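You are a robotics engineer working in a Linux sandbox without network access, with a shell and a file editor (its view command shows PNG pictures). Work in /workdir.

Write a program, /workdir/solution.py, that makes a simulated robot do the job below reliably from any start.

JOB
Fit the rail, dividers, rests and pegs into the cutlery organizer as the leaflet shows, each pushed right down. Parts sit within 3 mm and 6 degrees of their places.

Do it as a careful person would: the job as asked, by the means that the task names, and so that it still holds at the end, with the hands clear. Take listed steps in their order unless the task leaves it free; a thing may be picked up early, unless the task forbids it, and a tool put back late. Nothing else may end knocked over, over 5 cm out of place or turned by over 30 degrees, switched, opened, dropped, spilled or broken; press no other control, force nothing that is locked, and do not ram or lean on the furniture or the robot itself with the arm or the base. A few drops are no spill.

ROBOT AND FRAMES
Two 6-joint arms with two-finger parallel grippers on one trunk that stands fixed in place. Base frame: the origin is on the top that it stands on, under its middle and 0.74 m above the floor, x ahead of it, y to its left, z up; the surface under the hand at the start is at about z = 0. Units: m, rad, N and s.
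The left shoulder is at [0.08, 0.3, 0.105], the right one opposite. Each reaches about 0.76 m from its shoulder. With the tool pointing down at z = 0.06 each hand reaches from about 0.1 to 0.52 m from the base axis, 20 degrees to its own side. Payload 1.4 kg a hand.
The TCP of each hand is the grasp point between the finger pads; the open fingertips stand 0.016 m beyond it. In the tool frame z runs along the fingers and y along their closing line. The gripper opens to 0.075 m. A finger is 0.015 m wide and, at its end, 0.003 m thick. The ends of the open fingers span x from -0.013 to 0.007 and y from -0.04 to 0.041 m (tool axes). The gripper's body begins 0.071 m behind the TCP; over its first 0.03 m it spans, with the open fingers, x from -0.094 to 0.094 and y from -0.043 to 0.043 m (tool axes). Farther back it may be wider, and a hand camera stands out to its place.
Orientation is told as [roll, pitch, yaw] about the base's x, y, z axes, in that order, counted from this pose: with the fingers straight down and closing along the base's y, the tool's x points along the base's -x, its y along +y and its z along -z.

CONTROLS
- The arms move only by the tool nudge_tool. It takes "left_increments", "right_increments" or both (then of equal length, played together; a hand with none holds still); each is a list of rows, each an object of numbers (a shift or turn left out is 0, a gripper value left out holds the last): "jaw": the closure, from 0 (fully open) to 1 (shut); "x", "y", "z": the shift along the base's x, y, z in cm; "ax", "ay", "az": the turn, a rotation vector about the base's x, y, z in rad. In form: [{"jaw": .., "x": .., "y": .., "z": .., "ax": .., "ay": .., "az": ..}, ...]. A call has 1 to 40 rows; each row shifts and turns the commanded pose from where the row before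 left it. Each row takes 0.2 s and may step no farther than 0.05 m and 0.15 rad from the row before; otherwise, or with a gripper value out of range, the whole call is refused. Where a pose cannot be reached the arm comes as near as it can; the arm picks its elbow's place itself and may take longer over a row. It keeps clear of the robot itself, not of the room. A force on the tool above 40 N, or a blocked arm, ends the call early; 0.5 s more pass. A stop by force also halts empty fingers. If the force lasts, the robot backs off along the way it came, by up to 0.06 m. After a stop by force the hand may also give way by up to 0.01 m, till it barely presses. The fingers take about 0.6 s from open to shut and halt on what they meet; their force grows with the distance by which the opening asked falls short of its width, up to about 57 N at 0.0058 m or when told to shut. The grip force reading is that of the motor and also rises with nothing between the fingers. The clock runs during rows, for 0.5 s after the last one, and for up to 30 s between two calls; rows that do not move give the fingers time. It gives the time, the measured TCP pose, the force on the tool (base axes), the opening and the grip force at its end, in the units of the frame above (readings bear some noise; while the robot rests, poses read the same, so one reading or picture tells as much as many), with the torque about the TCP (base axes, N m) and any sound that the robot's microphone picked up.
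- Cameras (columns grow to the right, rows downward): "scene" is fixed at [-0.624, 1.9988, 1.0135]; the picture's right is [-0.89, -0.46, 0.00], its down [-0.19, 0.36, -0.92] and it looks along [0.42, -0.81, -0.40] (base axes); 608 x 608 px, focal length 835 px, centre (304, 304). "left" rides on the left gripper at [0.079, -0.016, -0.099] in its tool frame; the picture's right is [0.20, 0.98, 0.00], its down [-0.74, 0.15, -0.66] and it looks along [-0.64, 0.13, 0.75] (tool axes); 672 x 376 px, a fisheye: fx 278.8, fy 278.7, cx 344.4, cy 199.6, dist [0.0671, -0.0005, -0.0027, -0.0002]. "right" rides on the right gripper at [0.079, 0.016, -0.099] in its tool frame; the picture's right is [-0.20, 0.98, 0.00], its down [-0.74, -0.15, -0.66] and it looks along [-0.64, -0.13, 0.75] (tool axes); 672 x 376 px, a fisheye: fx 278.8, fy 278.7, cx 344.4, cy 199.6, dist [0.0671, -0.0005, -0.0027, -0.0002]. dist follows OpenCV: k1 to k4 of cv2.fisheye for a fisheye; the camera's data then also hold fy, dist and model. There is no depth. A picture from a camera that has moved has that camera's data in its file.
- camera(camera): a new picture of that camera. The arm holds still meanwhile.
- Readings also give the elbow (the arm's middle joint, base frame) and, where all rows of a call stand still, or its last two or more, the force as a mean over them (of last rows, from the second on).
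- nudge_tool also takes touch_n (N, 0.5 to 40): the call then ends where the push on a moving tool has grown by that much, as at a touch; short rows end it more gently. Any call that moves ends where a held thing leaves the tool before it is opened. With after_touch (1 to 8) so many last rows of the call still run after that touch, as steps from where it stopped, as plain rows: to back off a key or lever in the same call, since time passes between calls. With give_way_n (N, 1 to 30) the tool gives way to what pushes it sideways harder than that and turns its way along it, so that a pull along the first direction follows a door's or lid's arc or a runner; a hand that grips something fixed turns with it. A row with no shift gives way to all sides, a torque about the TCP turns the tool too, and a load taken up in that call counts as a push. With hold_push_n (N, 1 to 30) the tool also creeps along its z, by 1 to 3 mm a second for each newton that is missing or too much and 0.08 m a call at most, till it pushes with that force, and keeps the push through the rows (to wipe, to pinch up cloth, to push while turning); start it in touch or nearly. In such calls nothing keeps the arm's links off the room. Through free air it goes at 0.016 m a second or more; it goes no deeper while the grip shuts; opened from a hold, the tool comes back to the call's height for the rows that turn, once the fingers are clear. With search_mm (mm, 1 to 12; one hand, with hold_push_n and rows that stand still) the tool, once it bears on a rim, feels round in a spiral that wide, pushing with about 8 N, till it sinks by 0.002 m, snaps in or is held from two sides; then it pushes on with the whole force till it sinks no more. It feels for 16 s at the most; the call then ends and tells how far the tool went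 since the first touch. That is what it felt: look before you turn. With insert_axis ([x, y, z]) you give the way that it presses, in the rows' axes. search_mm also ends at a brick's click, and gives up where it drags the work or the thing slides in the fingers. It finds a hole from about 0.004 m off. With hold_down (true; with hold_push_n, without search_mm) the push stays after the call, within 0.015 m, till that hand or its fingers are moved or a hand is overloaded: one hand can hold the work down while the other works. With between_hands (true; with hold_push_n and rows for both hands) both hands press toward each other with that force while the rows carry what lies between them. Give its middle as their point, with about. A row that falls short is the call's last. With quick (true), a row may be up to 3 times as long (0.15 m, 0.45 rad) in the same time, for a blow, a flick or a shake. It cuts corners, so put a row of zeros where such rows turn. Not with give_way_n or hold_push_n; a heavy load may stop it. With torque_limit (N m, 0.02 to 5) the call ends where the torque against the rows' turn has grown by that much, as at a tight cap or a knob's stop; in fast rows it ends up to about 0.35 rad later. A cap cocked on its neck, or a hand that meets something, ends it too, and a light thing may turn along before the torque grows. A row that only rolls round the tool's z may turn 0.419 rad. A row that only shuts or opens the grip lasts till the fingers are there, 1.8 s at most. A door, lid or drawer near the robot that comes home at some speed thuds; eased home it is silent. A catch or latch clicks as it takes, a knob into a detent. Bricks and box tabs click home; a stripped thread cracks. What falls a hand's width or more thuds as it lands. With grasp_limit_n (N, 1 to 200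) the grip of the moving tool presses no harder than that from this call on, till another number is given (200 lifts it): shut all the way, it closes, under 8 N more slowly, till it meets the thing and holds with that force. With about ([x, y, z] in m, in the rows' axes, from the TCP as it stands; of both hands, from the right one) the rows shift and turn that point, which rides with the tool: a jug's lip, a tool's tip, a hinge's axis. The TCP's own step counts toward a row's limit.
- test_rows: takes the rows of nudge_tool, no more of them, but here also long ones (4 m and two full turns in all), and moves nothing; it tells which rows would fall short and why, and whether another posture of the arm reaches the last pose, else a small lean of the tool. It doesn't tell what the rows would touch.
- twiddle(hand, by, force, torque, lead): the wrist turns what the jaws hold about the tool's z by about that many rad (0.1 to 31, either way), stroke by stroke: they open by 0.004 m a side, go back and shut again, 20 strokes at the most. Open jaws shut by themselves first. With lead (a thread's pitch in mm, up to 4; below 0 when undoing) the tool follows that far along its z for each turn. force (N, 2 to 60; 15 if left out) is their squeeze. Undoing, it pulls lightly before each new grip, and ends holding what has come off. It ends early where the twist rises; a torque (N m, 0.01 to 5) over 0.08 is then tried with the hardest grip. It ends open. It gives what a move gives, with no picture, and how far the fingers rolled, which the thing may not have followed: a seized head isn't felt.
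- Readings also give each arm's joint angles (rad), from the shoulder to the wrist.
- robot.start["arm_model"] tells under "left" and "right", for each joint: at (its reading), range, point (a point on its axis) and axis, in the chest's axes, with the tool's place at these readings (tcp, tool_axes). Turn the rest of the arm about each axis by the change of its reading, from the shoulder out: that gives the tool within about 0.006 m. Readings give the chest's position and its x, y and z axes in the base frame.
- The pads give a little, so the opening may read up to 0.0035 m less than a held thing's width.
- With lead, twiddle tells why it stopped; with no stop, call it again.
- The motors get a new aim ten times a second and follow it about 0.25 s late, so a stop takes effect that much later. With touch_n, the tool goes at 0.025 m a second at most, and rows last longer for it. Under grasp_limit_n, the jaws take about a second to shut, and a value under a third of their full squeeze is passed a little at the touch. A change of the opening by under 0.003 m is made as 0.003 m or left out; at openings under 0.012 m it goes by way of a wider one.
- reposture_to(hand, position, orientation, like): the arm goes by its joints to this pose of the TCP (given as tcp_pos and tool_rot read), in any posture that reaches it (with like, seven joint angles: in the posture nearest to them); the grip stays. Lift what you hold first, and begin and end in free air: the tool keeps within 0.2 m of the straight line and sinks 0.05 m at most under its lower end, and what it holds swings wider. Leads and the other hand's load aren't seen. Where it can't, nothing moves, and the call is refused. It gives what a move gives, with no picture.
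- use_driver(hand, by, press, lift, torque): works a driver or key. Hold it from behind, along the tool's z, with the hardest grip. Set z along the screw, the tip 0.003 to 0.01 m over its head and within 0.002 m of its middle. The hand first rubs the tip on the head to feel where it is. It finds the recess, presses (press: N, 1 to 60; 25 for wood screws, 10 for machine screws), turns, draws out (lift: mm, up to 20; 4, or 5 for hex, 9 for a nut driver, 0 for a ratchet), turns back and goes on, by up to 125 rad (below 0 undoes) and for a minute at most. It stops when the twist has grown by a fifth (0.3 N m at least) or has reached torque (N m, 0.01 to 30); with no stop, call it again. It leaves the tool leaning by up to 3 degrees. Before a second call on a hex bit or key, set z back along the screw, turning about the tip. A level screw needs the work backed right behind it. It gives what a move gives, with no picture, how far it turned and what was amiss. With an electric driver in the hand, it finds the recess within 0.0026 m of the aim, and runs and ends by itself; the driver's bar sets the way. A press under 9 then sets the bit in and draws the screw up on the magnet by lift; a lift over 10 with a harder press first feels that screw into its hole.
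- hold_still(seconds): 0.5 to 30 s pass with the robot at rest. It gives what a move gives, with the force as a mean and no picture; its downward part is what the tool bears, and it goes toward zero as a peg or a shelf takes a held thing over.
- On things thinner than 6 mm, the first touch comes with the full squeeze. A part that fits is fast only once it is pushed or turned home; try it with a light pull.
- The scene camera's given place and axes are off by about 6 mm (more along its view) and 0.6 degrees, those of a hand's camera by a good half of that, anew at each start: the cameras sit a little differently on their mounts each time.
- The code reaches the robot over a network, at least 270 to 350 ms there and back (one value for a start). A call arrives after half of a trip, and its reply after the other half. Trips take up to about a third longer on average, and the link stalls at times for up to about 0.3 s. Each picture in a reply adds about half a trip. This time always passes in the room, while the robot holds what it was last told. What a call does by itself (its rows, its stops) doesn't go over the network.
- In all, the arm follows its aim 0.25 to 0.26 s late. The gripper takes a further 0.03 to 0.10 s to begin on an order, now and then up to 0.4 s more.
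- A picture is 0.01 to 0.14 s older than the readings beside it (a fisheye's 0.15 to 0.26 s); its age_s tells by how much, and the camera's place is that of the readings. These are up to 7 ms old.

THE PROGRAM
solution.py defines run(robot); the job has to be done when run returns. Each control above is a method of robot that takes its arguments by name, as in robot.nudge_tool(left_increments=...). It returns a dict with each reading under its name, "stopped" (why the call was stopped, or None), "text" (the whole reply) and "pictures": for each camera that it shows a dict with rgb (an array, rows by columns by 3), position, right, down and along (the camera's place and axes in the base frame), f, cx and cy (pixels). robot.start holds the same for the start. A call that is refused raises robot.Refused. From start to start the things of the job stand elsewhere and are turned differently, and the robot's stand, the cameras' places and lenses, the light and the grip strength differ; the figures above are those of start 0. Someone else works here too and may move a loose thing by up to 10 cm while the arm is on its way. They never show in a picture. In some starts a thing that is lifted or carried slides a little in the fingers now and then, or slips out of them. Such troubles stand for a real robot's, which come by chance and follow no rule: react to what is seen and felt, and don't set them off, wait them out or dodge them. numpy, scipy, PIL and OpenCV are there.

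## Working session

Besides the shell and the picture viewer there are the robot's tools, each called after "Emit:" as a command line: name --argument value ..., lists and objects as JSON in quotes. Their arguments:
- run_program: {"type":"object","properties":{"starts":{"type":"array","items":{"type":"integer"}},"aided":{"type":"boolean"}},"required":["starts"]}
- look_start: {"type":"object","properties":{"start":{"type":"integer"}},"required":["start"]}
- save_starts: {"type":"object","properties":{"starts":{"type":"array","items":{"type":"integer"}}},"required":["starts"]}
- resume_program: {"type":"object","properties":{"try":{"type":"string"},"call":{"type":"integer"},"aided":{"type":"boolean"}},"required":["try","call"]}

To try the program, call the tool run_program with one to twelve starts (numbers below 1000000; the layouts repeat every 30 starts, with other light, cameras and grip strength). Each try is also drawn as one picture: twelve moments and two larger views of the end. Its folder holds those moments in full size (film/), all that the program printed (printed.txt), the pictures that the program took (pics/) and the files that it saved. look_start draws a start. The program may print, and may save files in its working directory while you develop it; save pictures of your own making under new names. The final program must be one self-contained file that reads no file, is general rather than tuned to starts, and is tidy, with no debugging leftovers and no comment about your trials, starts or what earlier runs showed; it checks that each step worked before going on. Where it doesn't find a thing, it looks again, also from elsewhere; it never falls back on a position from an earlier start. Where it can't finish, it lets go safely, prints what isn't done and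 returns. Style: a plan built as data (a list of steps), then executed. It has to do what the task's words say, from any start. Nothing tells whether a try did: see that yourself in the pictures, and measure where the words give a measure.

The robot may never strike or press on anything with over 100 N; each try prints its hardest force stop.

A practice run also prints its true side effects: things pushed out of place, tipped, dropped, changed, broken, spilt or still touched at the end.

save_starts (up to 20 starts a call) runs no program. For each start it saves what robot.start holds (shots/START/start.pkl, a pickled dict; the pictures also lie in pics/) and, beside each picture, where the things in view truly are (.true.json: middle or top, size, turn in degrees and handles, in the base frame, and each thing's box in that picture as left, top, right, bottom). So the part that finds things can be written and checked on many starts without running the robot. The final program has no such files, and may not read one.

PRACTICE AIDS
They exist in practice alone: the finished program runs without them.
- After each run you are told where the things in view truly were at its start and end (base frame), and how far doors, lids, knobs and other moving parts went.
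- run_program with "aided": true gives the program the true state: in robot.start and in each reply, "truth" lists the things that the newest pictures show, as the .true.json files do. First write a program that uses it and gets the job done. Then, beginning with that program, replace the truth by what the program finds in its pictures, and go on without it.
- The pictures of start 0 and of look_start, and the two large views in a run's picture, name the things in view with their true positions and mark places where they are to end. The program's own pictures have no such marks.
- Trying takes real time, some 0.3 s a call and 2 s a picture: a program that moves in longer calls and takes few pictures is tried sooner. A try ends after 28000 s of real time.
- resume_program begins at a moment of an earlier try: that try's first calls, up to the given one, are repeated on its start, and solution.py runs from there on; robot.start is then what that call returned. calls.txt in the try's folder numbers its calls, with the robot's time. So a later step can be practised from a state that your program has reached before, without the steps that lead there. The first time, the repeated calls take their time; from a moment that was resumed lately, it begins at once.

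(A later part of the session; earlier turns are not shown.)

```bash
cd /workdir; cat src/g_bench.py
```

```text
# ---------------------------------------------------------------- looking

CELL = 0.005
TABLE = np.stack(np.meshgrid(np.arange(-0.1, 0.7, CELL), np.arange(-0.95, 0.95, CELL), [0.0]), -1)[:, :, 0]
TABLE_REACH = 0.6
NARROW = 14 * MM
LOOK_LOW, LOOK_HIGH = np.array([-0.9, -0.9, -1.0, -1.2, -1.0, -1.9]), np.array([0.9, 1.1, 1.0, -0.1, 1.0, 1.9])
GRAIN = spread(0.03, 0.1)
SNUG = spread(0.2, 0.2)
NUDGED = spread((0, 0, 1.5), (5, 5, 0))
PLAY_IN_SEAT = {RAIL: spread((0.3, 0.02, 0.1), (0.8, 0.4, 0.05)), LONG_DIVIDER: spread((0.3, 0.02, 0.15), (0.5, 0.4, 0.05)),
                SHORT_DIVIDER: spread((0.3, 0.05, 0.5), (0.5, 0.4, 0.05)), REST: spread((0.1, 0.1, 2), (0.6, 0.6, 0.05)),
                PEG: spread(0.1, (0.6, 0.6, 0.05))}

# How a held part may slip: how far (mm), give or take a swivel (degrees) and shifts across and along (mm).
# The first, a mere swivel, shows only on a plate.
SLIPS = ((0, 4, 0.5, 0.5), (6, 3, 0.7, 2.5), (13, 4, 1, 4))

# What the kit's two stands hold at first: (name, shape, x, y, z in mm).
STOCK = {
    RACK: [("rail", RAIL, 55, RACK_SLOTS[3], 6)] + [("long divider", LONG_DIVIDER, 0, y, 6) for y in RACK_SLOTS[:3]],
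    BOARD: [("short divider", SHORT_DIVIDER, 88, y, 6) for y in (-35, 35)]
    + [("peg", PEG, x, y, BOARD_TOP) for x, y in PEG_HOLES],
}

TOPS = {TRAY: RIM * MM, RACK: 50 * MM, BOARD: BOARD_TOP * MM}
EDGE_WEIGHT = 4

# The ways in which a loose part can come to rest on a level floor.
ATTITUDES = {
    REST: [shift(z=PIN * MM), shift(z=8.9 * MM) @ turn(x=90 * DEG), shift(z=10.3 * MM) @ turn(y=26.8 * DEG)],
    PEG: [shift(z=PIN * MM), shift(z=8.9 * MM) @ turn(x=90 * DEG)],
    **dict.fromkeys((RAIL, LONG_DIVIDER, SHORT_DIVIDER), [shift()]),
}


def stirred(shape, frame, tumbled, degrees, millimetres):
    """The covariance of a turn and a shift on the floor; a thing that has tumbled may also lean on something."""
    lean, lift = (12, 4) if tumbled else (0.1, 0.2)
    return spread((lean, lean, degrees), (millimetres, millimetres, lift), pose(shape.middle) @ level(frame))


class View(Picture):
    """A picture by a hand's camera; it holds good till that hand moves."""

    def __init__(self, hand, data):
        super().__init__(data)
        self.hand = hand
        self.cover_gripper(hand.camera.own, hand.opening)

    def pixels(self, points):
        return self.project(carry(inverse(self.hand.camera.frame), points))

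    def point_at(self, pixel, height):
        camera = self.hand.camera.frame
        ray = camera[:3, :3] @ self.rays(pixel)
        return camera[:3, 3] + ray * (height - camera[2, 3]) / min(ray[2], -0.05)

    def silhouette(self, shape, frame):
        mask = np.zeros_like(self.blind)
        for box in shape.solids:
            corners = carry(inverse(self.hand.camera.frame) @ frame, list(itertools.product(*box)))
            if corners[:, 2].min() > 0.005:
                cv2.fillConvexPoly(mask, cv2.convexHull(np.rint(self.project(corners)).astype(np.int32)), 1)
        return mask

    def tint(self, model, frame):
        """How strongly the model's coloured parts show their own tone, at this pose in the camera's frame."""
        levels = [self.layer(shape.tone)[self.silhouette(shape, self.hand.camera.frame @ frame @ local) > self.blind]
                  for shape, local in model if shape.tone != "wood"]
        return sum(map(np.sum, levels)) / (1 + sum(map(len, levels)))

    def table_map(self, height):
        """The table from above, in three channels: whether wood stands this high, and the doubled angle of edges there."""
        wood = np.where(self.rgb[..., 0] > 1.25 * self.rgb[..., 2] + 3, 1, -1).astype(np.float32) * (self.blind == 0)
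        low, high = (self.pixels(TABLE + (0, 0, z)).astype(np.float32) for z in (2 * MM, height))
        stands = np.minimum(*(cv2.remap(wood, pixels, None, cv2.INTER_LINEAR) for pixels in (low, high)))
        fine = cv2.resize(high, None, fx=4, fy=4)
        shade = cv2.GaussianBlur(cv2.remap(self.layer("wood"), fine, None, cv2.INTER_LINEAR), (0, 0), 1)
        slope = (cv2.Sobel(shade, -1, 1, 0) + 1j * cv2.Sobel(shade, -1, 0, 1)) * cv2.remap(abs(wood), fine, None, cv2.INTER_NEAREST)
        edges = slope ** 2 / (abs(slope) ** 2 + 0.25 ** 2)
        channels = [cv2.GaussianBlur(cv2.resize(part, stands.shape[::-1], interpolation=cv2.INTER_AREA), (0, 0), 0.8)
                    for part in (edges.real, edges.imag)]
        return cv2.merge([stands, *channels]) * (np.linalg.norm(TABLE - self.hand.camera.frame[:3, 3], axis=2) < 0.75)[..., None]

    def walnut_mask(self):
        mask = ((cv2.GaussianBlur(self.layer("walnut"), (0, 0), 1) > 0) & (self.blind == 0)).astype(np.uint8)
        return cv2.morphologyEx(mask, cv2.MORPH_OPEN, np.ones((3, 3), np.uint8))


class Fall:
    """Works out where a dropped plate lies, by trying it in many poses on a relief of all else against the pictures.

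    A throw is the x and y of the plate's middle, its yaw and its roll; its height and slope follow from the relief.
    """

    def __init__(self, part, others, random):
        self.shape, self.others, self.random, self.witnesses = part.shape, others, random, []
        self.origin = np.array([*carry(part.frame, part.shape.middle)[:2], yaw_of(part.frame), 0])
        self.scatter = np.array([0.03, 0.03, 0.03 / part.shape.high[0], 1.2])
        self.relief = np.zeros((400, 400), np.float32)
        boxes = [carry(thing.frame, list(itertools.product(*box))) for thing in others for box in thing.shape.solids]
        for corners in sorted(boxes, key=lambda corners: corners[:, 2].max()):
            cells = np.stack(self.cells(*corners.T[:2]), 1, dtype=np.int32)
            cv2.fillConvexPoly(self.relief, cv2.convexHull(cells), max(0, corners[:, 2].max()))

    def cells(self, x, y):
        return [((place - middle) / (2 * MM) + 200.5).astype(np.int32) for place, middle in zip((x, y), self.origin)]

    def height_at(self, x, y):
        column, row = np.clip(self.cells(x, y), 0, 399)
        return self.relief[row, column]

    def poses(self, throws):
        x, y, yaw, roll = throws.astype(np.float32).T[..., None]
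        half = self.shape.high[0]
        stations = np.linspace(3 * MM - half, half - 3 * MM, round(half / (3 * MM)), dtype=np.float32)
        needed = np.zeros((len(throws), len(stations)), np.float32)
        for thick, high in itertools.product((-2 * MM, 2 * MM), np.linspace(-21, 21, 5).tolist()):
            aside, up = thick * np.cos(roll) - high * MM * np.sin(roll), thick * np.sin(roll) + high * MM * np.cos(roll)
            ground = self.height_at(x + stations * np.cos(yaw) - aside * np.sin(yaw), y + stations * np.sin(yaw) + aside * np.cos(yaw))
            needed = np.maximum(needed, ground - up + MM)
        slopes = np.linspace(-1, 1, 29, dtype=np.float32) * min(0.07 / half, 0.8)
        heights = np.stack([(needed - slope * stations).max(1) for slope in slopes], 1)
        frames = turns(2, yaw[:, 0]) @ turns(1, -np.arctan(slopes[heights.argmin(1)])) @ turns(0, roll[:, 0])
        frames[:, :3, 3] = np.column_stack([x, y, heights.min(1)])
        return frames @ pose(-self.shape.middle)

    def add(self, view):
        """Note what a picture shows: edges and timber that the known things don't account for, and how high these reach."""
        camera = view.hand.camera.frame
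        rays = view.rays(np.indices(view.size).T) @ camera[:3, :3].T
        known = np.zeros(view.blind.shape, np.float32)
        for height in np.arange(2, 84, 2) * MM:
            points = camera[:2, 3] + rays[..., :2] * (height - camera[2, 3]) / np.minimum(rays[..., 2:], -0.05)
            known[self.height_at(*points.T).T >= height] = height
        outlines = np.zeros_like(view.blind)
        contour = Contour(view, [(thing.shape, thing.frame) for thing in self.others], inverse(camera), camera[2, :3], (), 6000)
        outlines[tuple(np.rint(contour.at(inverse(camera))[0]).astype(int).T[::-1])] = 1
        fresh = (view.blind | cv2.dilate(outlines, np.ones((5, 5), np.uint8))) == 0
        if self.shape.tone == "cherry":
            timber = np.clip(5 * (view.layer("cherry") - 0.75), -1, 1)
        else:
            timber = np.where(view.rgb[..., 0] > 1.25 * view.rgb[..., 2] + 3, known == 0, -1)
        self.witnesses.append((view, camera, cv2.erode(known, np.ones((3, 3))), fresh, timber * (view.blind == 0)))

    def scores(self, throws, blur):
        frames, result = self.poses(throws), -0.01 * np.log1p(((throws - self.origin) / self.scatter) ** 2).sum(1)
        places, ways, first, second, _ = np.split(self.shape.edges[::len(self.shape.edges) // 120], [3, 6, 9, 12], axis=1)
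        for view, camera, known, fresh, timber in self.witnesses:
            def seen(points):
                pixels = view.project(carry(inverse(camera) @ frames, points))
                index = tuple(np.clip(pixels + 0.5, 0, view.size - 1).astype(int).transpose(2, 0, 1)[::-1])
                return pixels, index, carry(frames, points)[..., 2] > known[index] - 2 * MM

            sight = carry(inverse(frames), camera[None, :3, 3]) - places
            pixels, index, free = seen(places)
            free &= fresh[index] & (np.maximum((sight * first).sum(2), (sight * second).sum(2)) > 0)
            normals = unit(seen(places + MM * ways)[0] - pixels)[..., ::-1] * (1, -1)
            slopes = np.split(view.slopes(blur), len(TONES))[TONES.index(self.shape.tone)][index]
            result += (free * ((slopes * normals).sum(2) ** 2 - 0.2)).mean(1)
            _, index, free = seen(places[::3] * 0.9 + self.shape.middle * 0.1)
            result += 0.2 * (free * timber[index]).mean(1)
        return result

    def guesses(self):
        """The few poses that best explain the pictures."""
        throws = self.origin + self.scatter * self.random.standard_t(5, (16000, 4))
        throws[::2, 3] = self.random.choice((0, 1, -1, 2), len(throws) // 2, p=(0.3, 0.33, 0.33, 0.04)) * math.pi / 2
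        values = np.concatenate([self.scores(some, 3.5) for some in np.split(throws, 16)])
        gauge = np.array([1, 1, self.shape.high[0], 0.02]) / MM
        for count, width, blur in ((60, 5, 3.5), (40, 3, 2), (20, 3, 2), (12, 1.5, 2), (8, 1, 1.2)):
            leaders = distinct(throws, values, np.diag(gauge ** 2), count, 8)
            trials = leaders[:, None] + width / gauge * self.random.standard_t(3, (len(leaders), 60, 4))
            trials[:, 0] = leaders
            throws = trials.reshape(-1, 4)
            values = self.scores(throws, blur)
        return self.poses(distinct(throws, values, np.diag(gauge ** 2), 5, 8))


class Bench:
    """The things on the table: finds them, and keeps track of them from picture to picture.

    `leads` are patches that may be loose parts, and `middle` is the table's middle along y.
    """

    def __init__(self, robot):
        self.robot, self.belief, self.things = robot, Belief(), []
        self.hands = [Hand(robot, self.belief, name) for name in HANDS]
        self.room = Room(self.hands, self.things)
        self.random = np.random.default_rng(0)
        self.uncalibrated, self.leads, self.middle = list(self.hands), [], 0.0
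        self.tray, self.rack, self.board = (self.add(*kind) for kind in (("organizer", TRAY), ("rack", RACK), ("board", BOARD)))
        for stand in (self.rack, self.board):
            for name, shape, *place in STOCK[stand.shape]:
                self.add(name, shape, stand, pose(np.array(place) * MM))
        for hand in self.hands:
            self.picture(hand, robot.start)

    def add(self, name, shape, parent=None, local=shift(z=-1)):
        """A new thing; till it's found, it is kept out of the way under the table."""
        self.things.append(Thing(self.belief, name, shape, parent, local, SNUG))
        return self.things[-1]

    def picture(self, hand, reply=None):
        data = (reply or self.robot.camera(camera=hand.name))["pictures"][hand.name]
        if hand in self.uncalibrated and hand.opening > FULL_OPENING - 1 * MM:
            guess, jacobian = self.belief.relation(hand.camera, hand.tool)
            doubt = self.belief.doubt(jacobian) + GRAIN
            fit = fit_model(Picture(data), [(FINGERTIPS, np.eye(4))], guess, doubt, UP)
            if fit.support > 0.7:
                self.belief.absorb(jacobian, doubt, twist(fit.frame @ inverse(guess)), fit.information)
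                self.uncalibrated.remove(hand)
        hand.view = View(hand, data)
        return hand.view

    def model(self, thing):
        return [(thing.shape, np.eye(4))] + [(part.shape, part.own) for part in self.things if part.parent is thing]

    def fit(self, view, thing, upset=0, lead=np.eye(4)):
        """Fit the thing and what it holds, allowing for an upset of this covariance round a move by `lead`."""
        back = inverse(view.hand.camera.frame)
        guess, jacobian = self.belief.relation(view.hand.camera, thing)
        doubt = self.belief.doubt(jacobian) + adjoint(guess) @ (GRAIN + upset) @ adjoint(guess).T
        guess = guess @ lead
        others = [(other.shape, other.frame) for other in self.things if thing not in (other, other.parent)]
        screens = [(shape, back @ frame) for shape, frame in others + self.room.robot]
        fit = fit_model(view, self.model(thing), guess, doubt, back[:3, 2], screens)
        fit.upset, fit.lead, fit.news = upset, lead, (jacobian, doubt, twist(fit.frame @ inverse(guess)), fit.information)
        return fit

    def accept(self, thing, fit, least):
        if fit.support < least or fit.count < 25 or fit.cost > 40:
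            return False
        thing.blur(fit.upset)
        self.belief.absorb(*fit.news)
        thing.error = thing.error @ fit.lead
        return True

    def see(self, view, thing, *upsets, least=0.45):
        """Correct the thing's pose by the picture; an upset is believed only if it fits clearly better."""
        best = self.fit(view, thing)
        for upset in upsets:
            if not best.sure and (wider := self.fit(view, thing, upset)).beats(best):
                best = wider
        return self.accept(thing, best, least)

    def see_ground(self, view, fixture, strict=True):
        """Take the camera's bearings from this fixture, or from any in view if there is none."""
        if fixture is None:
            for other in (self.tray, self.rack, self.board):
                fit = self.fit(view, other)
                if fit.count > 200:
                    self.accept(other, fit, 0.6)
        elif not self.see(view, fixture, NUDGED):
            view.hand.tool.blur(30 * WANDER)
            if not self.see(view, fixture, 4 * NUDGED) and strict:
                raise Lost(fixture)

    def choose(self, view, thing, suppose, guesses, least):
        """Let `suppose` put the thing at each of the guesses in turn, and keep the best if it fits."""
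        def trial(guess):
            suppose(guess)
            return self.fit(view, thing)

        def worth(guess):
            fit = trial(guess)
            freedom = np.linalg.slogdet(np.eye(6) + fit.information @ fit.news[1])[1]
< truncated lines 271-304 >
...elf.fit(view, part, spread((0, degrees, 0), (across, 0, down), axes), axes @ shift(z=far * MM) @ inverse(axes))
                if far == 0 or (inverse(before) @ fit.frame @ axes)[2, 3] > 3 * MM:
                    rivals.append(fit)
            if (part.own @ grip.tool)[2, 3] > 3 * MM:
                rivals.append(self.fit(view, part, spread((0, 1, 0), (0.7, 0, 0.7), axes), inverse(grip.tool @ part.own)))
        return self.accept(part, max((fit for fit in rivals if fit.beats(still)), key=lambda fit: fit.merit, default=still), 0.45)

    def find_load(self, view, grip):
        """Try a held part at all the angles to which it may have swivelled from this grip."""
        part = view.hand.load

        def suppose(local):
            part.put(view.hand.tool, local, SNUG)
            part.blur(spread((0, 7, 0), (4, 0, 6), inverse(local)))

        self.choose(view, part, suppose, [turn(y=k * 12 * DEG) @ shift(z=5 * MM) @ inverse(grip.tool) for k in range(-6, 7)], 0.65)

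    @staticmethod
    def feel_load(hand, excess):
        """Take in that the held part hangs this much lower than thought."""
        axes = hand.slide_axes()
        hand.load.error = hand.load.error @ axes @ shift(z=excess / -(hand.load.frame @ axes)[2, 2]) @ inverse(axes)
        hand.load.blur(spread((0, 1, 0), (0.7, 0, 0.3), axes))

    def sights(self, view, cameras, points, distance, solids=()):
        """How well each camera pose shows each point, from 0 to 1."""
        local = carry(inverse(cameras), points)
        lengths = np.linalg.norm(local, axis=-1)
        steep = np.clip(((cameras[:, None, 2, 3] - points[:, 2]) / lengths - 0.35) / 0.4, 0, 1)
        result = view.open_at(view.project(local)) * steep * np.exp(-3 * np.log(lengths / distance) ** 2)
        result *= np.clip(2.5 * local[..., 2] / lengths - 1, 0, 1)
        for (row, camera), (shape, frame) in itertools.product(zip(result, cameras), solids):
            row *= ~shape.hides(carry(inverse(frame), points), carry(inverse(frame), camera[:3, 3]))
        return result

    def screens(self, skip=()):
        return self.room.robot + [(thing.shape, thing.frame) for thing in self.things
                                  if thing.parent not in [hand.tool for hand in self.hands] and thing not in skip]

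    def look(self, points, distance, weights=None, skip=(), unlike=np.zeros(3)):
        """Take a picture from where a camera best shows the points from about this distance, along a line unlike this one."""
        weights = np.full(len(points), 1 / len(points)) if weights is None else weights / weights.sum()
        options = []
        for hand in self.hands:
            joints = self.random.uniform(LOOK_LOW, LOOK_HIGH, (12000, 6))
            joints[:, 0] += math.atan2(*(weights @ points - hand.foot)[1::-1])
            cameras = hand.true_pose(joints) @ hand.camera.own
            toward = weights @ points - cameras[:, :3, 3]
            promise = (unit(toward) * cameras[:, :3, 2]).sum(1) - unit(toward)[:, 2]
            sameness = np.clip(5 * unit(toward) @ unit(unlike) - 4, 0, 1)
            promise -= abs(np.log(np.linalg.norm(toward, axis=1) / distance)) + 9 * (hand.slack(joints) < 0.06) + sameness
            joints, cameras, sameness = (each[np.argsort(-promise)[:400]] for each in (joints, cameras, sameness))
            toll = 0.03 * np.linalg.norm(joints - hand.aim, axis=1) + 0.15 * (hand.load is not None) + hand.cramp(joints) + 0.6 * sameness
            toll += 9 * (self.room.gap(hand, joints, hand.opening, hand.load_balls(), [hand.load]) < 0.02)
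            best = np.argsort(toll - self.sights(hand.view, cameras, points, distance) @ weights)[:12]
            worth = self.sights(hand.view, cameras[best], points, distance, self.screens(skip)) @ weights - toll[best]
            options += [(value, hand, joints[k]) for value, k in zip(worth, best) if value > -1]
        for _, hand, joints in sorted(options, key=lambda option: -option[0])[:4]:
            with contextlib.suppress(Trouble):
                self.room.travel(hand, joints, None if hand.load or hand in self.uncalibrated else NARROW)
                return self.picture(hand)
        raise Trouble("no camera can be brought to look")

    def look_at(self, thing, frame, distance):
        return self.look(carry(frame, thing.shape.corners), distance, skip=self.things)

    def footprint(self, view, fixture):
        """Where on the table the fixture's outline and top edges best match the picture, as (score, pose)."""
        model = self.model(fixture)
        corners = [carry(local, shape.corners)[:, :2] / CELL for shape, local in model]
        half = round(np.linalg.norm(np.vstack(corners), axis=1).max()) + 4
        inside = np.zeros((2 * half + 1,) * 2, np.uint8)
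        for outline in corners:
            cv2.fillConvexPoly(inside, cv2.convexHull(np.rint(outline + half).astype(np.int32)), 1)
        ring = cv2.dilate(inside, np.ones((7, 7), np.uint8)) - inside
        places = np.vstack([carry(local, shape.edges[:, :3]) for shape, local in model])
        ways = np.vstack([shape.edges[:, 3:6] @ local[:3, :3].T for shape, local in model])
        top = abs(places[:, 2] - TOPS[fixture.shape]) < 0.7 * MM
        edges = np.zeros(inside.shape, complex)
        np.add.at(edges, tuple(np.rint(places[top, 1::-1] / CELL + half).astype(int).T), -(ways[top, 0] + 1j * ways[top, 1]) ** 2)
        area, edges = inside / inside.sum() - ring / ring.sum(), EDGE_WEIGHT * edges / top.sum()
        table = np.pad(view.table_map(TOPS[fixture.shape]), ((half, half), (half, half), (0, 0)))
        found = []
        for angle in range(0, 360, 3):
            turned = edges * np.exp(2j * angle * DEG)
            template = cv2.warpAffine(np.dstack([area, turned.real, turned.imag]).astype(np.float32),
                                      cv2.getRotationMatrix2D((half, half), -angle, 1), inside.shape)
            _, score, _, (column, row) = cv2.minMaxLoc(cv2.matchTemplate(table, template, cv2.TM_CCORR))
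            found.append((score, flat(*TABLE[row, column, :2], angle * DEG)))
        return max(found, key=lambda match: match[0])

    def scan(self, fixtures):
        """Look along the table and give the likeliest rough pose of each fixture."""
        matches = [[] for _ in fixtures]
        for y in (0.5, 0.17, -0.17, -0.5):
            view = self.look(np.array([(0.3 + a, y + b, 0) for a in (-0.15, 0, 0.15) for b in (-0.2, 0, 0.2)]), 0.42, skip=self.things)
            for fixture, found in zip(fixtures, matches):
                found.append(self.footprint(view, fixture))
        return [max(found, key=lambda match: match[0])[1] for found in matches]

    def find_fixture(self, fixture, hint):
        for attempt in range(6):
            if attempt in (2, 4):
                hint, = self.scan([fixture])
            view = self.look_at(fixture, hint, 0.36)
            _, hint = self.footprint(view, fixture)
            if self.recognise(view, fixture, [(None, frame, False) for frame in (hint, hint @ turn(z=math.pi))], 0.55):
                return
        raise Trouble(f"the {fixture.name} can't be found")

    def blobs(self, view, part):
        """Patches of walnut that no known thing explains, as (mask, middle on the table)."""
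        mask = view.walnut_mask()
        for thing in self.things:
            if thing is not part and thing.shape.tone != "wood":
                mask &= 1 - cv2.dilate(view.silhouette(thing.shape, thing.frame), np.ones((7, 7), np.uint8))
        count, labels, stats, middles = cv2.connectedComponentsWithStats(mask)
        found = []
        for k in range(1, count):
            point = view.point_at(middles[k], 0.02)
            area = stats[k, cv2.CC_STAT_AREA] * (norm(point - view.hand.camera.frame[:3, 3]) / view.focal[0] / MM) ** 2
            on_table = -0.09 < point[0] < 0.52 and abs(point[1] - self.middle) < TABLE_REACH + 0.05
            if 250 < area < 4000 and stats[k, cv2.CC_STAT_AREA] > 60 and on_table:
                found.append(((labels == k).astype(np.uint8), point))
        return found

    def set_down(self, view, pixel, shape, attitude):
        """The fixture, if any, that a part rests on whose middle is seen at this pixel, and the part's pose."""
        def on_floor(height):
            middle = carry(attitude, shape.middle)
            return pose(view.point_at(pixel, height + middle[2]) - middle) @ attitude

        for fixture in (self.tray, self.rack, self.board):
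            slab, back = fixture.shape.boxes[0], inverse(fixture.frame)
            standing, sunk = on_floor(slab[2, 1]), on_floor(slab[2, 1] - PIN * MM)
            if attitude[2, 2] > 0.99 and any(norm((back @ sunk)[:2, 3] - hole[:2]) < 12 * MM for hole in fixture.shape.holes):
                return fixture, sunk
            if (abs(carry(back @ standing, shape.middle) - slab.mean(1)) < np.diff(slab)[:, 0] / 2)[:2].all():
                return fixture, standing
        return None, on_floor(0)

    def likely_poses(self, view, shape, mask):
        """The few resting poses of the shape whose silhouettes best cover the mask, as guesses to recognise it by."""
        pixel, scored = np.argwhere(mask).mean(0)[::-1], []
        for attitude, angle in itertools.product(ATTITUDES[shape], range(0, 360, 12)):
            if attitude[2, 2] < 0.99 or angle < 360 / len(shape.turns):
                fixture, frame = self.set_down(view, pixel, shape, turn(z=angle * DEG) @ attitude)
                silhouette = view.silhouette(shape, frame) & (view.blind == 0)
                scored.append(((silhouette & mask).sum() / (silhouette | mask).sum(), fixture, frame))
        best = sorted(scored, key=lambda entry: -entry[0])[:8]
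        return [(fixture, frame, tumbled) for _, fixture, frame in best for tumbled in (False, True)]

    def find_part(self, part):
        """Search the table for a loose part, outward from where it was last."""
        near = part.frame[:3, 3] * (1, 1, 0)
        part.put(None, shift(*near[:2], -1), SNUG)
        unseen = TABLE[::8, ::8].reshape(-1, 3) + (0, 0, 0.025)
        unseen = unseen[(unseen[:, 0] < 0.5) & (abs(unseen[:, 1] - self.middle) < TABLE_REACH)]
        unseen = unseen[self.room.ball_gaps(np.pad(unseen, ((0, 0), (0, 1))), self.room.solids()) > 0.005]
        weights = np.exp(-np.linalg.norm(unseen - near, axis=1) / 0.08)
        for _ in range(14):
            while self.leads:
                point = self.leads.pop(int(np.argmin([norm(lead - near) for lead in self.leads])))
                if self.examine(part, point):
                    return
            some = np.argsort(-weights)[:100]
            view = self.look(unseen[some], 0.28, weights[some])
            self.see(view, self.board, NUDGED)
            weights *= 1 - 0.995 * np.minimum(2.5 * self.sights(view, view.hand.camera.frame[None], unseen, 0.28, self.screens())[0], 1)
            self.leads = [point for _, point in self.blobs(view, part)]
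        raise Trouble(f"a {part.name} can't be found")

    def examine(self, part, point):
        """Take close looks at a patch of walnut from two sides, and tell whether it is this part."""
        around = point + 0.02 * np.array([(1, 1, 0), (1, -1, 0), (-1, 1, 0), (-1, -1, 0), (0, 0, 0.8)])
        sight, known = np.zeros(3), False
        for _ in range(4):
            view = self.look(around, 0.19, skip=[part], unlike=sight)
            sight = point - view.hand.camera.frame[:3, 3]
            self.see_ground(view, None)
            if known and self.see(view, part, stirred(part.shape, part.frame, True, 5, 5), least=0.6):
                return True
            close = [mask for mask, middle in self.blobs(view, part) if norm(middle - point) < 0.04]
            if not close:
                break
            known = self.recognise(view, part, [guess for mask in close for guess in self.likely_poses(view, part.shape, mask)], 0.55)
        return known

    def find_plate(self, part):
        """Look at where a plate fell from several sides, till two pictures running agree on how it lies."""
        fall = Fall(part, [thing for thing in self.things if thing is not part], self.random)
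        around = carry(part.frame, (part.shape.corners - part.shape.middle) * (1, 15, 1)) * (1, 1, 0) + 0.03 * UP
        sight, known = np.zeros(3), False

        def suppose(frame):
            on_tray = (abs(carry(inverse(self.tray.frame) @ frame, part.shape.middle)) < TRAY.high)[:2].all()
            doubt = spread((6, 1.5, 1.5), (5, 3, 3), pose(part.shape.middle))
            part.put(*((self.tray, inverse(self.tray.frame) @ frame) if on_tray else (None, frame)), doubt)

        for _ in range(6):
            if not known:
                part.put(None, shift(z=-1) @ part.frame, SNUG)
            view = self.look(around, 0.28, skip=[part], unlike=sight)
            sight = around.mean(0) - view.hand.camera.frame[:3, 3]
            self.see_ground(view, None)
            fall.add(view)
            if known and self.see(view, part, least=0.5):
                return
            known = self.choose(view, part, suppose, fall.guesses(), 0.45)
        part.put(None, flat(*fall.origin[:3], -1), SNUG)
        raise Trouble(f"the {part.name} can't be found")

    def find(self, thing, places):
        """Look for a thing that isn't where it was thought to be; a part may have stayed at one of these places."""
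        if thing.shape in TOPS:
            return self.find_fixture(thing, thing.frame)
        last = thing.frame
        for place in places:
            if place.fixture and norm((place.frame - last)[:2, 3]) < 0.03:
                thing.put(place.fixture, place.local @ place.nearest_turn(last), PLAY_IN_SEAT[thing.shape])
                view = self.look_at(thing, thing.frame, 0.2)
                self.see_ground(view, place.fixture)
                if self.see(view, thing, spread((0, 0, 2), (4, 0.5, 0)), least=0.55):
                    return
        thing.put(None, last, SNUG)
        (self.find_part if thing.shape in PINNED else self.find_plate)(thing)

    def survey(self):
        """Find the organizer and the two stands, and give the loose rests, which are yet to be found."""
        for hand in self.hands:
            hand.play([np.append(hand.aim[0], hand.home[1:]), hand.home], pace=0.8)
        fixtures = [self.tray, self.rack, self.board]
        for fixture, hint in zip(fixtures, self.scan(fixtures)):
            self.find_fixture(fixture, hint)
        self.middle = (self.rack.frame[1, 3] + self.board.frame[1, 3]) / 2
        front = max(carry(fixture.frame, fixture.shape.corners)[:, 0].max() for fixture in fixtures) + 0.015
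        self.room.fences = [(SURROUNDINGS, shift(y=self.middle)),
                            (LEAFLET, shift(front, self.tray.frame[1, 3]) @ turn(y=LEAFLET_LEAN))]
        return [self.add("rest", REST, None, self.board.frame @ shift(-0.12, 0, -1)) for _ in REST_HOLES]
```

```bash
cd /workdir; cat src/h_plan.py
```

```text
# ---------------------------------------------------------------- grips and places

PLAY = 7 * MM
CLEAR = 40 * MM
LEG_COST = 6.0

Grip = collections.namedtuple("Grip", "tool width cost")

# One carry of a part. `places` are its seat, its origin and the stopovers, `to_go` the cost left from each.
Leg = collections.namedtuple("Leg", "cost part hand grip places to_go")
SEAT, ORIGIN = 0, 1


def tool_at(x, z, yaw, tilt):
    """A tool pose in a part's frame: the TCP at x, z (mm), the wrist tilted toward the camera's side."""
    return flat(x * MM, 0, yaw, z * MM) @ turn(y=-tilt) @ DOWN


def tilt_cost(tilt):
    return ((tilt - 0.2) / 0.4) ** 2


def plate_grips(length, notches):
    """Grips on a plate's faces. The camera should see enough of the plate to tell where its far end is,
    and an end or a notch, to tell if it slides."""
    def cost(x, ahead):
        shown = min(80, length / 2 - x * ahead)
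        marked = any(15 < (mark - x) * ahead < 70 for mark in (-length / 2, *notches, length / 2))
        return 1.5 * ((length / 2 + abs(x)) / shown / 3) ** 2 + 4 * (not marked) + (x / 120) ** 2

    reach = length / 2 - 22
    return [Grip(tool_at(x, 35, yaw, tilt), 6 * MM, cost(x, -math.cos(yaw)) + tilt_cost(tilt))
            for x in np.linspace(-reach, reach, 1 + 2 * max(2, round(reach / 14)))
            if all(abs(x - notch) > 16 for notch in notches)
            for yaw in (0, math.pi) for tilt in (-0.3, -0.1, 0.05, 0.2, 0.35, 0.5, 0.62)]


def end_grip(z, tilt):
    """A grip on a rest's two ends, from above or from its side; one halfway between stands a lying rest up."""
    return Grip(shift(0, -10 * MM * np.clip(tilt / 0.7, -1, 1)) @ tool_at(0, z, math.pi / 2, tilt), 45.6 * MM, 2)


def prong_grip(x, yaw, tilt):
    """A grip on a lying rest, from its underside to an outer prong, good only to move it to a better spot."""
    return Grip(shift(z=14.9 * MM) @ turn(x=90 * DEG) @ tool_at(x, 10.5, yaw, tilt), 29.8 * MM, 4 + tilt_cost(tilt))


TILTS = np.arange(-27, 28) * 0.075
GRIPS = {
    RAIL: plate_grips(368, SLOTS),
    LONG_DIVIDER: plate_grips(248, ()),
    SHORT_DIVIDER: plate_grips(73, ()),
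    PEG: [Grip(tool_at(0, 52, 0, tilt), 17.8 * MM, min(tilt_cost(tilt), 4)) for tilt in TILTS],
    REST: [Grip(tool_at(x, z, 0, tilt), 17.8 * MM, tilt_cost(tilt) + (x / 12) ** 2 + (z - 23) / 8)
           for x in (-12, -6, 0, 6, 12) for z in (23, 27) for tilt in np.arange(-4, 8) * 0.1]
    + [end_grip(z, tilt) for z in (12, 18, 24) for tilt in TILTS]
    + [prong_grip(x, yaw, tilt) for x in (-19, 19) for yaw in (0, math.pi) for tilt in (0, 0.2, 0.4)],
}


class Place:
    """A pose for a part of this shape, in a fixture or on the table.

    `gates` are the heights above it at which the part must pass a narrow spot on its way down,
    and `rise` is the height at which it is free.
    """

    def __init__(self, shape, fixture, local):
        self.shape, self.fixture, self.local = shape, fixture, local
        in_tray, pinned = fixture is not None and fixture.shape is TRAY, shape in PINNED
        self.rise = (RIM - FLOOR + 6 + PIN * pinned) * MM if in_tray else CLEAR
        if fixture is None:
            self.gates = []
        elif pinned:
            self.gates = [44 * MM, PIN * MM] if in_tray and shape is REST else [PIN * MM]
        elif in_tray:
            self.gates = [44 * MM] if shape is RAIL else [44 * MM, 22 * MM]
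        else:
            self.gates = [15 * MM]

    @property
    def frame(self):
        return self.local if self.fixture is None else self.fixture.frame @ self.local

    def nearest_turn(self, frame):
        return min(self.shape.turns, key=lambda other: norm(self.frame @ other - frame))

    def holds(self, part):
        off = inverse(self.frame @ self.nearest_turn(part.frame)) @ part.frame
        askew = norm(rotvec(off)) * (part.shape is not PEG)
        return part.parent is self.fixture and norm(off[:3, 3]) < 2.5 * MM and askew < 4 * DEG


class Planner:
    """Chooses the hand and the grip for a part, and stopovers where no single grip will do.

    It shuns tool poses like those in `failures`, at which something has gone wrong.
    """

    def __init__(self, bench):
        self.bench, self.room = bench, bench.room
        self.failures = {hand: [] for hand in bench.hands}

    def efforts(self, hand, part, places, grips):
        """How hard each grip is at each place and each of the part's turns; infinite where it can't be done."""
        tools = np.array([place.frame for place in places])[:, None, None] @ part.shape.turns @ np.array([[grip.tool] for grip in grips])
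        widths, rises = np.array([grip.width for grip in grips]), np.array([place.rise for place in places])
        aslant = np.array([abs(place.frame[2, :3]).max() < 0.99 for place in places])
        result = np.full(tools.shape[:3], np.inf)
        index = np.argwhere((tools[..., 2, 2] < -0.4) & (abs(tools[..., 2, 1]) < 0.2 + 0.3 * aslant[:, None, None]))
        for chunk in np.array_split(index, 1 + len(index) // 300):
            low = tools[tuple(chunk.T)]
            joints = hand.solve(np.array([low, low + np.multiply.outer(rises[chunk[:, 0]], shift(z=1) - shift())]))
            slack = hand.slack(joints).min(0)
            good = slack > 0.025
            if good.any():
                gap = self.room.gap(hand, joints[0, good], widths[chunk[good, 1]] + 2 * PLAY, skip=[part])
                cost = (0.1 / slack[good]) ** 2 + (7 * MM / (np.maximum(gap, 0) + 2 * MM)) ** 2 + 3 * np.maximum(-gap, 0) / MM
                cost += (low[good, 2, 1] / 0.1) ** 2 + 2 * LEG_COST * hand.cramp(joints[:, good]).max(0)
                for failed in self.failures[hand]:
                    cost += LEG_COST * np.exp(-(((low[good] - failed) * (2, 2, 2, 50)) ** 2).sum((1, 2)))
                result[tuple(chunk[good].T)] = np.where(gap > -1.5 * MM, cost, np.inf)
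        return result

    def table(self, part, places, wanted):
        """Efforts at the best turn, by place, hand and grip; grips that aren't wanted are left infinite."""
        grips = GRIPS[part.shape]
        result = np.full((len(places), *wanted.shape), np.inf)
        for k, hand in enumerate(self.room.hands):
            if wanted[k].any() and places:
                result[:, k, wanted[k]] = self.efforts(hand, part, places, list(itertools.compress(grips, wanted[k]))).min(2)
        return result + [grip.cost / 2 for grip in grips]

    def free(self, part, places):
        """Those of the places at which the part would be clear of all else."""
        def is_free(place):
            balls = np.hstack([carry(place.frame, part.shape.balls[:, :3]), part.shape.balls[:, 3:]])
            gap = self.room.ball_gaps(balls, self.room.solids([part, place.fixture])).min()
            return gap > (8 if place.fixture else 18) * MM and (abs(balls[:, 1] - self.bench.middle) < TABLE_REACH).all()

        return list(filter(is_free, places))

    def table_spots(self, part, attitude):
        spots = itertools.product((0.11, 0.16, 0.23, 0.3, 0.37), np.arange(-0.56, 0.57, 0.07), np.arange(0, 360, 45) * DEG)
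        return self.free(part, [Place(part.shape, None, flat(x, self.bench.middle + y, yaw) @ attitude) for x, y, yaw in spots])

    def stopovers(self, part):
        """Free holes for a part with a pin; free spots on the table for one that can stay as it lies or stands."""
        places, shape = [], part.shape
        if shape in PINNED:
            yaws = np.arange(0, 180, 22.5 if shape is REST else 180) * DEG
            places += self.free(part, [Place(shape, self.bench.board, flat(x, y, yaw, z)) for x, y, _, z in BOARD.holes for yaw in yaws])
        if shape not in PINNED or part.frame[2, 2] < 0.5:
            places += self.table_spots(part, min(ATTITUDES[shape], key=lambda attitude: norm(attitude[2, :3] - part.frame[2, :3])))
        return places

    def last_resorts(self, part):
        """Spots at which a held part can be laid on the table, however it lies in the fingers."""
        attitude = tool_at(0, 0, 0, 0.2) @ part.own
        lowest = (carry(attitude, part.shape.balls[:, :3])[:, 2] - part.shape.balls[:, 3]).min()
        return self.table_spots(part, shift(z=max(-lowest, 20 * MM)) @ attitude)

    @staticmethod
    def tolls(part, places):
        return np.array([2 * norm(place.frame[:2, 3] - part.frame[:2, 3]) + (place.fixture is None) for place in places])

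    def first_leg(self, part, seat, stages):
        """The first leg of the cheapest way to the seat with up to so many legs; its cost is infinite if there is none."""
        grips, places = GRIPS[part.shape], [seat, Place(part.shape, part.parent, part.own)]
        wanted = np.ones((len(self.room.hands), len(grips)), bool)
        efforts = self.table(part, places, wanted)
        if stages > 1:
            places += self.stopovers(part)
            wanted = wanted if stages > 2 else np.isfinite(efforts).any(0)
            efforts = np.concatenate([efforts, self.table(part, places[2:], wanted)])
        to_go = np.where(np.arange(len(places)) == SEAT, 0, np.inf)
        for _ in range(stages):
            costs = efforts + (efforts + to_go[:, None, None]).min(0) + LEG_COST
            to_go = np.minimum(to_go, costs.min((1, 2)) + self.tolls(part, places))
        side, number = np.unravel_index(costs[ORIGIN].argmin(), costs[ORIGIN].shape)
        hand, grip = self.room.hands[side], grips[number]
        best_turn = part.shape.turns[self.efforts(hand, part, [places[ORIGIN]], [grip]).argmin()]
        return Leg(to_go[ORIGIN], part, hand, grip._replace(tool=best_turn @ grip.tool), places, to_go)

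    def plan(self, parts, seat):
        """The first leg for whichever of these parts is easiest to bring to the seat."""
        for stages in (1, 2, 3):
            best = min((self.first_leg(part, seat, stages) for part in parts), key=lambda leg: leg.cost)
            if best.cost < (stages + 1) * LEG_COST + 3 * stages - 1:
                break
        if not np.isfinite(best.cost):
            raise Lost(self.bench.random.choice(parts), "can't be brought to its seat with any grip")
        return best

    def destination(self, leg):
        """Where to take the part as it now lies in the hand."""
        part, grip = leg.part, leg.grip._replace(tool=inverse(leg.part.own))
        costs = self.efforts(leg.hand, part, leg.places, [grip])[:, 0] + leg.to_go[:, None]
        places = leg.places
        for spares, toll in ((self.stopovers, 3), (self.last_resorts, 5)):
            if costs.min() > leg.cost + toll * LEG_COST and (spare := spares(part)):
                extra = self.efforts(leg.hand, part, spare, [grip])[:, 0] + self.tolls(part, spare)[:, None]
                places, costs = places + spare, np.vstack([costs, extra + leg.cost + (toll - 0.5) * LEG_COST])
        if not np.isfinite(costs.min()):
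            raise Trouble(f"the {part.name} can't be set down as it is held")
        number, best_turn = np.unravel_index(costs.argmin(), costs.shape)
        return Place(part.shape, places[number].fixture, places[number].local @ part.shape.turns[best_turn])
```

```bash
cd /workdir; cat src/i_job.py
```

```text
# ---------------------------------------------------------------- the job

Step = collections.namedtuple("Step", "name shape x y yaw")

# The leaflet's steps: what goes where in the organizer (mm, degrees).
PLAN = ([Step("cross rail", RAIL, 0, RAIL_Y, 0)]
        + [Step(f"long divider {k}", LONG_DIVIDER, x, 0, 90) for k, x in enumerate(SLOTS[:3], 1)]
        + [Step(f"short divider {k}", SHORT_DIVIDER, x, RAIL_Y + 25.5, 90) for k, x in enumerate(SLOTS[3:], 1)]
        + [Step(f"rest {k}", REST, x, y, 0) for k, (x, y) in enumerate(REST_HOLES, 1)]
        + [Step(f"peg {k}", PEG, *GRID[hole], 0)
           for k, hole in enumerate(((0, 1), (0, 2), (1, 0), (1, 3), (2, 0), (2, 3)), 1)])

MOVES_PER_STEP = 30
RESISTANCE = 7.0
TIPPING = 0.011  # the wrist gives this far when one end of a plate meets something
MOST_JAMS = 16
HOVER = 5 * MM
SAG = 2 * MM


def ends_of(shape):
    """The two ends of a part's lower edge; for a round part, the middle of its foot twice."""
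    reach = shape.high[0] * (len(shape.turns) < 3)
    return np.array([(-reach, 0, 0), (reach, 0, 0)])


def misfit(part, frame):
    """The offsets of the part's ends from where they'd be at this pose, along the base's axes."""
    return carry(part.frame, ends_of(part.shape)) - carry(frame, ends_of(part.shape))


class Search:
    """Guesses at how far sight is off at a narrow spot: lengthwise, sideways and in sway. Each jam rules some out."""

    def __init__(self, shape, random):
        self.pinned, self.lever = shape in PINNED, shape.high[0]
        self.errors = random.standard_t(4, (1500, 3)) * (0.9, 0.8, 0 if self.pinned else 0.6) * MM
        self.weights, self.offset = np.ones(len(self.errors)), np.zeros(3)

    def chances(self, offset):
        """The chance of each of the two ends to pass at this offset, by each guess."""
        x, y, sway = ((self.errors + offset) / MM).T
        return 1 / (1 + ((x / 1.1) ** 2 + (np.array([y - sway, y + sway]) / (1.1 if self.pinned else 0.8)) ** 2) ** 2)

    def jammed(self, offsets, ends):
        """Take in that one of these ends didn't pass at these offsets, and choose the next try."""
        offset = np.array([*offsets[:, :2].mean(0), 0 if self.pinned else (offsets[1, 1] - offsets[0, 1]) / 2])
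        self.weights *= 1 - 0.9 * self.chances(offset)[ends].min(0)
        self.offset = max(-self.errors[:300], key=lambda trial: self.chances(trial).min(0) @ self.weights)

    @property
    def frame(self):
        return flat(*self.offset[:2], self.offset[2] / self.lever)


class Job:
    """Carries out the plan, part by part.

    `leg` is the carry under way, `venture` the hand and tool pose last tried, `lost` what has to be looked for.
    """

    def __init__(self, robot):
        self.bench = Bench(robot)
        self.room, self.planner = self.bench.room, Planner(self.bench)
        self.fitted, self.lost, self.leg, self.venture = {}, [], None, None

    # Small moves near the work.

    @staticmethod
    def stages(hand, start, end):
        """Heights from start to end, one to a row; a loaded hand goes slowly, so as to keep to its line."""
        return np.linspace(start, end, 2 + int(abs(end - start) / ((2 if hand.load else 4) * MM)))[1:]

    def glide(self, hand, goal):
        """Move straight up or down to a pose, after the short way sideways."""
        hand.creep([shift(z=z) @ goal for z in self.stages(hand, hand.tool.frame[2, 3] - goal[2, 3], 0)])

    def settle(self, hand, goal, tolerance):
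        """Glide to a pose and correct by the readings, till the load or the tool is this near or meets something."""
        points = carry(hand.load.own, ends_of(hand.load.shape)) if hand.load else np.zeros((1, 3))
        for _ in range(4):
            self.glide(hand, goal)
            if norm(hand.force) > RESISTANCE or (hand.load and self.room.gap_now(hand) < 1 * MM):
                return
            hand.trim_aim()
            offsets = (carry(hand.tool.frame, points) - carry(goal, points)) * (1, 1, 0.5)
            if np.linalg.norm(offsets, axis=1).max() < tolerance:
                return

    def rise(self, hand, height):
        """Move the aim straight to this height over the tool, or as far as the arm can."""
        aim = hand.true_pose(hand.aim)
        heights = self.stages(hand, 0, hand.tool.frame[2, 3] + height - aim[2, 3])
        path = hand.solve(np.array([shift(z=z) for z in heights]) @ aim)
        hand.play(list(itertools.takewhile(hand.reaches, path)), pace=0.3, pause=1)

    def arrive(self, hand, goal, heights, jaw=None):
        """Travel to the greatest of these heights above a tool pose that the arm reaches with ease."""
        self.venture = hand, goal
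        options = hand.solve(np.array([shift(z=height) for height in heights]) @ goal)
        self.room.travel(hand, options[np.flatnonzero(hand.slack(options) > 0.04).max(initial=0)], jaw)

    # Picking up.

    def hover(self, leg):
        """Bring the open fingers over the part, by sight, and give the tool's pose for the grip."""
        part, hand, bench = leg.part, leg.hand, self.bench
        self.arrive(hand, part.frame @ leg.grip.tool, leg.places[ORIGIN].rise + np.arange(4) * 4 * MM, leg.grip.width + 2 * PLAY)
        for _ in range(4):
            view = bench.picture(hand)
            bench.see_ground(view, part.parent)
            upsets = [stirred(part.shape, part.frame, tumbled, 4, 4) for tumbled in sorted({False, not part.parent})]
            if not bench.see(view, part, *upsets, least=0.3 if part.parent else 0.45):
                raise Lost(part)
            goal = part.frame @ leg.grip.tool
            if norm((goal - hand.tool.frame)[:2, 3]) < 6 * MM:
                return goal
            self.glide(hand, shift(z=leg.places[ORIGIN].rise) @ goal)
        raise Trouble(f"the hand doesn't come to rest over the {part.name}")

    def pick(self, leg):
        part, hand, grip, fixture = leg.part, leg.hand, leg.grip, leg.part.parent
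        goal = self.hover(leg)
        self.settle(hand, goal, 1.2 * MM)
        if hand.tool.frame[2, 3] > goal[2, 3] + 5 * MM:
            raise Trouble(f"the fingers don't get round the {part.name}")
        hand.play(jaw=0)
        if not -4 * MM < hand.opening - grip.width < 2 * MM:
            hand.play(jaw=grip.width + 2 * PLAY)
            raise Lost(part)
        view = self.bench.picture(hand)
        if fixture:
            self.bench.see(view, fixture)
        offset = twist(inverse(hand.tool.frame) @ part.frame @ grip.tool) * (0, 1, 0, 1, 0, 1)
        doubt = spread((0.3, 0.5, 0.25), (0.7, 0.25, 0.7), grip.tool) * (1 if fixture else 4)
        part.put(hand.tool, untwist(offset) @ inverse(grip.tool), doubt)
        hand.load = part
        self.bench.see(view, part)
        self.leg = leg._replace(grip=grip._replace(tool=inverse(part.own)))
        self.rise(hand, leg.places[ORIGIN].rise)
        self.see_load(self.bench.picture(hand))
        slid = twist(part.own @ grip.tool)
        if norm(slid[3:]) > 10 * MM or norm(slid[:3]) > 15 * DEG:
            leg.to_go[:] += 2 * LEG_COST * (np.arange(len(leg.places)) != ORIGIN)

    def check_load(self, hand):
        """Make sure that the fingers still hold their part."""
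        if hand.load and hand.opening < self.leg.grip.width - 4.5 * MM:
            part, hand.load, self.leg = hand.load, None, None
            part.put(None, part.frame, SNUG)
            raise Lost(part)

    def see_load(self, view, in_the_open=True):
        self.check_load(view.hand)
        if not self.bench.see_load(view, self.leg.grip) and in_the_open:
            self.bench.find_load(view, self.leg.grip)

    # Setting down.

    def watch(self, hand, place):
        """Take a picture of the part over its place, and give its offsets from there."""
        view = self.bench.picture(hand)
        self.bench.see_ground(view, place.fixture)
        self.see_load(view, misfit(hand.load, place.frame)[:, 2].min() > max(place.gates, default=0) + 2 * MM)
        return misfit(hand.load, place.frame)

    def aim(self, hand, place, height):
        """Bring the part to this height above its place, and line it up by sight."""
        for _ in range(5):
            offsets = self.watch(hand, place)
            aside, low = np.linalg.norm(offsets[:, :2], axis=1).max(), offsets[:, 2].min()
            if max(aside, 0.4 * abs(offsets[:, 2] - height).max()) < (2.5 if place.fixture else 6) * MM:
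                return
            if aside > 8 * MM and low < place.rise - 10 * MM:
                raise Trouble(f"the {hand.load.name} is far off its line")
            over = shift(z=max(height, low) if aside > 8 * MM else height) @ place.frame
            self.settle(hand, over @ inverse(hand.load.own), 1.5 * MM)

    def thread(self, hand, place, search, gate, bottom):
        """Lower the part step by step from over a gate; if it meets something, gives its offsets and the ends that did."""
        part, pinned = hand.load, place.shape in PINNED
        self.aim(hand, place, gate + HOVER)
        goal = place.frame @ search.frame @ inverse(part.own)
        self.settle(hand, shift(z=gate + HOVER) @ goal, 0.7 * MM)
        level_lag = hand.lag()[1]
        offsets = misfit(part, place.frame) @ place.frame[:3, :3]
        for height in np.append(np.arange(gate + 2 * MM, bottom + 1 * MM, -3 * MM), bottom):
            if hand.force[2] > RESISTANCE:
                break
            self.glide(hand, shift(z=height) @ goal)
            tipped = 0 if pinned or height < 8 * MM else (hand.lag()[1] - level_lag) * part.own[1, 1]
            if abs(tipped) > TIPPING or hand.force[2] > RESISTANCE:
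                return offsets, [int(tipped < 0)] if abs(tipped) > TIPPING else [0, 1]
            offsets = misfit(part, place.frame) @ place.frame[:3, :3]
        return (offsets, [0, 1]) if hand.force[2] > RESISTANCE else None

    def insert(self, hand, place):
        """Thread the part through the place's gates and push it home."""
        gates = place.gates or [4 * MM]
        searches = {gate: Search(place.shape, self.bench.random) for gate in gates}
        gate, jams = gates[0], 0
        while jams < MOST_JAMS:
            lower = [other for other in gates if other < gate]
            jam = self.thread(hand, place, searches[gate], gate, lower[0] + HOVER if lower else -14 * MM)
            if lower and not jam:
                gate = lower[0]
                continue
            if not place.gates:
                return self.rise(hand, 1 * MM)
            heights = self.watch(hand, place)[:, 2]
            if heights.max() < (3.5 if place.shape in PINNED else 10) * MM:
                return self.rise(hand, 1 * MM)
            gate, jams = min(gates, key=lambda other: abs(other - heights.max() - SAG)), jams + 1
            excess = heights.max() - gate
            misjudged = jam and place.shape in PINNED and 1.5 * MM < abs(excess) < 12 * MM
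            if misjudged:
                self.bench.feel_load(hand, excess)
                heights -= excess
            if jam and not (misjudged and jams < 3):
                searches[gate].jammed(*jam)
            gate = gate if jams % 5 else gates[0]
            self.rise(hand, gate + HOVER - heights.min())
        self.leg.to_go[SEAT] += LEG_COST * (place.fixture is self.bench.tray)
        raise Trouble(f"the {hand.load.name} won't go in")

    def release(self, hand, place):
        """Let go of the part, and check that it stays."""
        part, width = hand.load, self.leg.grip.width
        held = part.frame
        hand.play(jaw=width + 2 * PLAY)
        hand.load = self.leg = None
        if place.fixture:
            sliding = part.shape not in PINNED and place.fixture is not self.bench.tray
            part.put(place.fixture, place.local, PLAY_IN_SEAT[part.shape] + spread(0, (4 * sliding, 0, 0)))
        else:
            rest = flat(*held[:2, 3], yaw_of(held @ inverse(place.local))) @ shift(*-place.local[:2, 3]) @ place.local
            part.put(None, rest, spread((0.2, 0.2, 1.5), (1.5, 1.5, 0.2), level(rest)))
        self.rise(hand, CLEAR)
        view = self.bench.picture(hand)
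        self.bench.see_ground(view, place.fixture, strict=False)
        if not self.bench.see(view, part, least=0.35):
            raise Lost(part)

    def put(self, leg):
        """Take the held part to the best place that is left for it."""
        place = self.planner.destination(leg)
        self.arrive(leg.hand, place.frame @ inverse(leg.part.own), place.rise + np.arange(7) * 4 * MM)
        self.insert(leg.hand, place)
        self.release(leg.hand, place)

    # The steps.

    def back_off(self):
        """Lift the hands out of whatever they are close to."""
        for hand in self.bench.hands:
            for _ in range(3):
                if self.room.gap_now(hand) < 6 * MM:
                    self.rise(hand, CLEAR / 2)

    def seat(self, step):
        return Place(step.shape, self.bench.tray, flat(step.x * MM, step.y * MM, step.yaw * DEG, FLOOR * MM))

    def fit(self, step):
        """Bring a part to the step's seat, dealing with whatever goes wrong on the way."""
        spare = [thing for thing in self.bench.things if thing.shape is step.shape and thing not in self.fitted.values()]
        seat, origins, trouble = self.seat(step), [], None
        for _ in range(MOVES_PER_STEP):
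            try:
                for hand in self.bench.hands:
                    self.check_load(hand)
                if trouble:
                    self.back_off()
                trouble = None
                if self.lost:
                    self.bench.find(self.lost[-1], [seat] + origins)
                    self.lost.pop()
                elif self.leg:
                    self.put(self.leg)
                elif any(map(seat.holds, spare)):
                    self.fitted[step] = next(filter(seat.holds, spare))
                    return
                else:
                    origins = [Place(part.shape, part.parent, part.own) for part in spare]
                    leg = self.planner.plan(spare, seat)
                    self.pick(leg)
                    spare = [leg.part]
            except Trouble as error:
                trouble = error
                if self.venture:
                    self.planner.failures[self.venture[0]].append(self.venture[1])
                    self.venture = None
                if isinstance(error, Lost) and error.thing not in self.lost:
                    self.lost.append(error.thing)
        raise Trouble(f"{step.name}: {trouble or 'it takes too many moves'}")

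    def inspect(self):
        """Look the organizer over, and take back the steps whose parts no picture shows in their seats."""
        doubtful = dict(self.fitted)
        for _ in range(4):
            if doubtful:
                view = self.bench.look(np.array([carry(part.frame, part.shape.high * UP) for part in doubtful.values()]), 0.22,
                                       skip=doubtful.values())
                self.bench.see_ground(view, self.bench.tray, strict=False)
                doubtful = {step: part for step, part in doubtful.items() if not self.bench.see(view, part, least=0.4)}
        for step in doubtful:
            del self.fitted[step]
        return list(doubtful.items())

    def wind_up(self):
        """Set down what is still held, and take the hands clear."""
        for _ in range(5):
            with contextlib.suppress(Trouble):
                for hand in self.bench.hands:
                    self.check_load(hand)
                self.back_off()
                if self.leg:
                    self.leg.to_go[SEAT] = np.inf
                    self.put(self.leg)
                for hand in self.bench.hands:
                    self.room.travel(hand, hand.home)
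                return
        if self.leg:
            with contextlib.suppress(Trouble):
                self.leg.hand.nudge([{"z": -1.0}] * 30, touch_n=6)
            with contextlib.suppress(Trouble):
                self.leg.hand.play(jaw=self.leg.grip.width + 2 * PLAY)
                self.rise(self.leg.hand, 2 * CLEAR)

    def do(self, plan):
        try:
            self.lost = self.bench.survey()
            for step in plan:
                self.fit(step)
            for step, part in self.inspect():
                self.lost.append(part)
                self.fit(step)
        except Trouble as trouble:
            print(f"Stopped, because {trouble}.")
        self.wind_up()
        undone = [step.name for step in plan if step not in self.fitted]
        print("Not done: " + ", ".join(undone) if undone else "All parts are fitted.")


def run(robot):
    Job(robot).do(PLAN)
```

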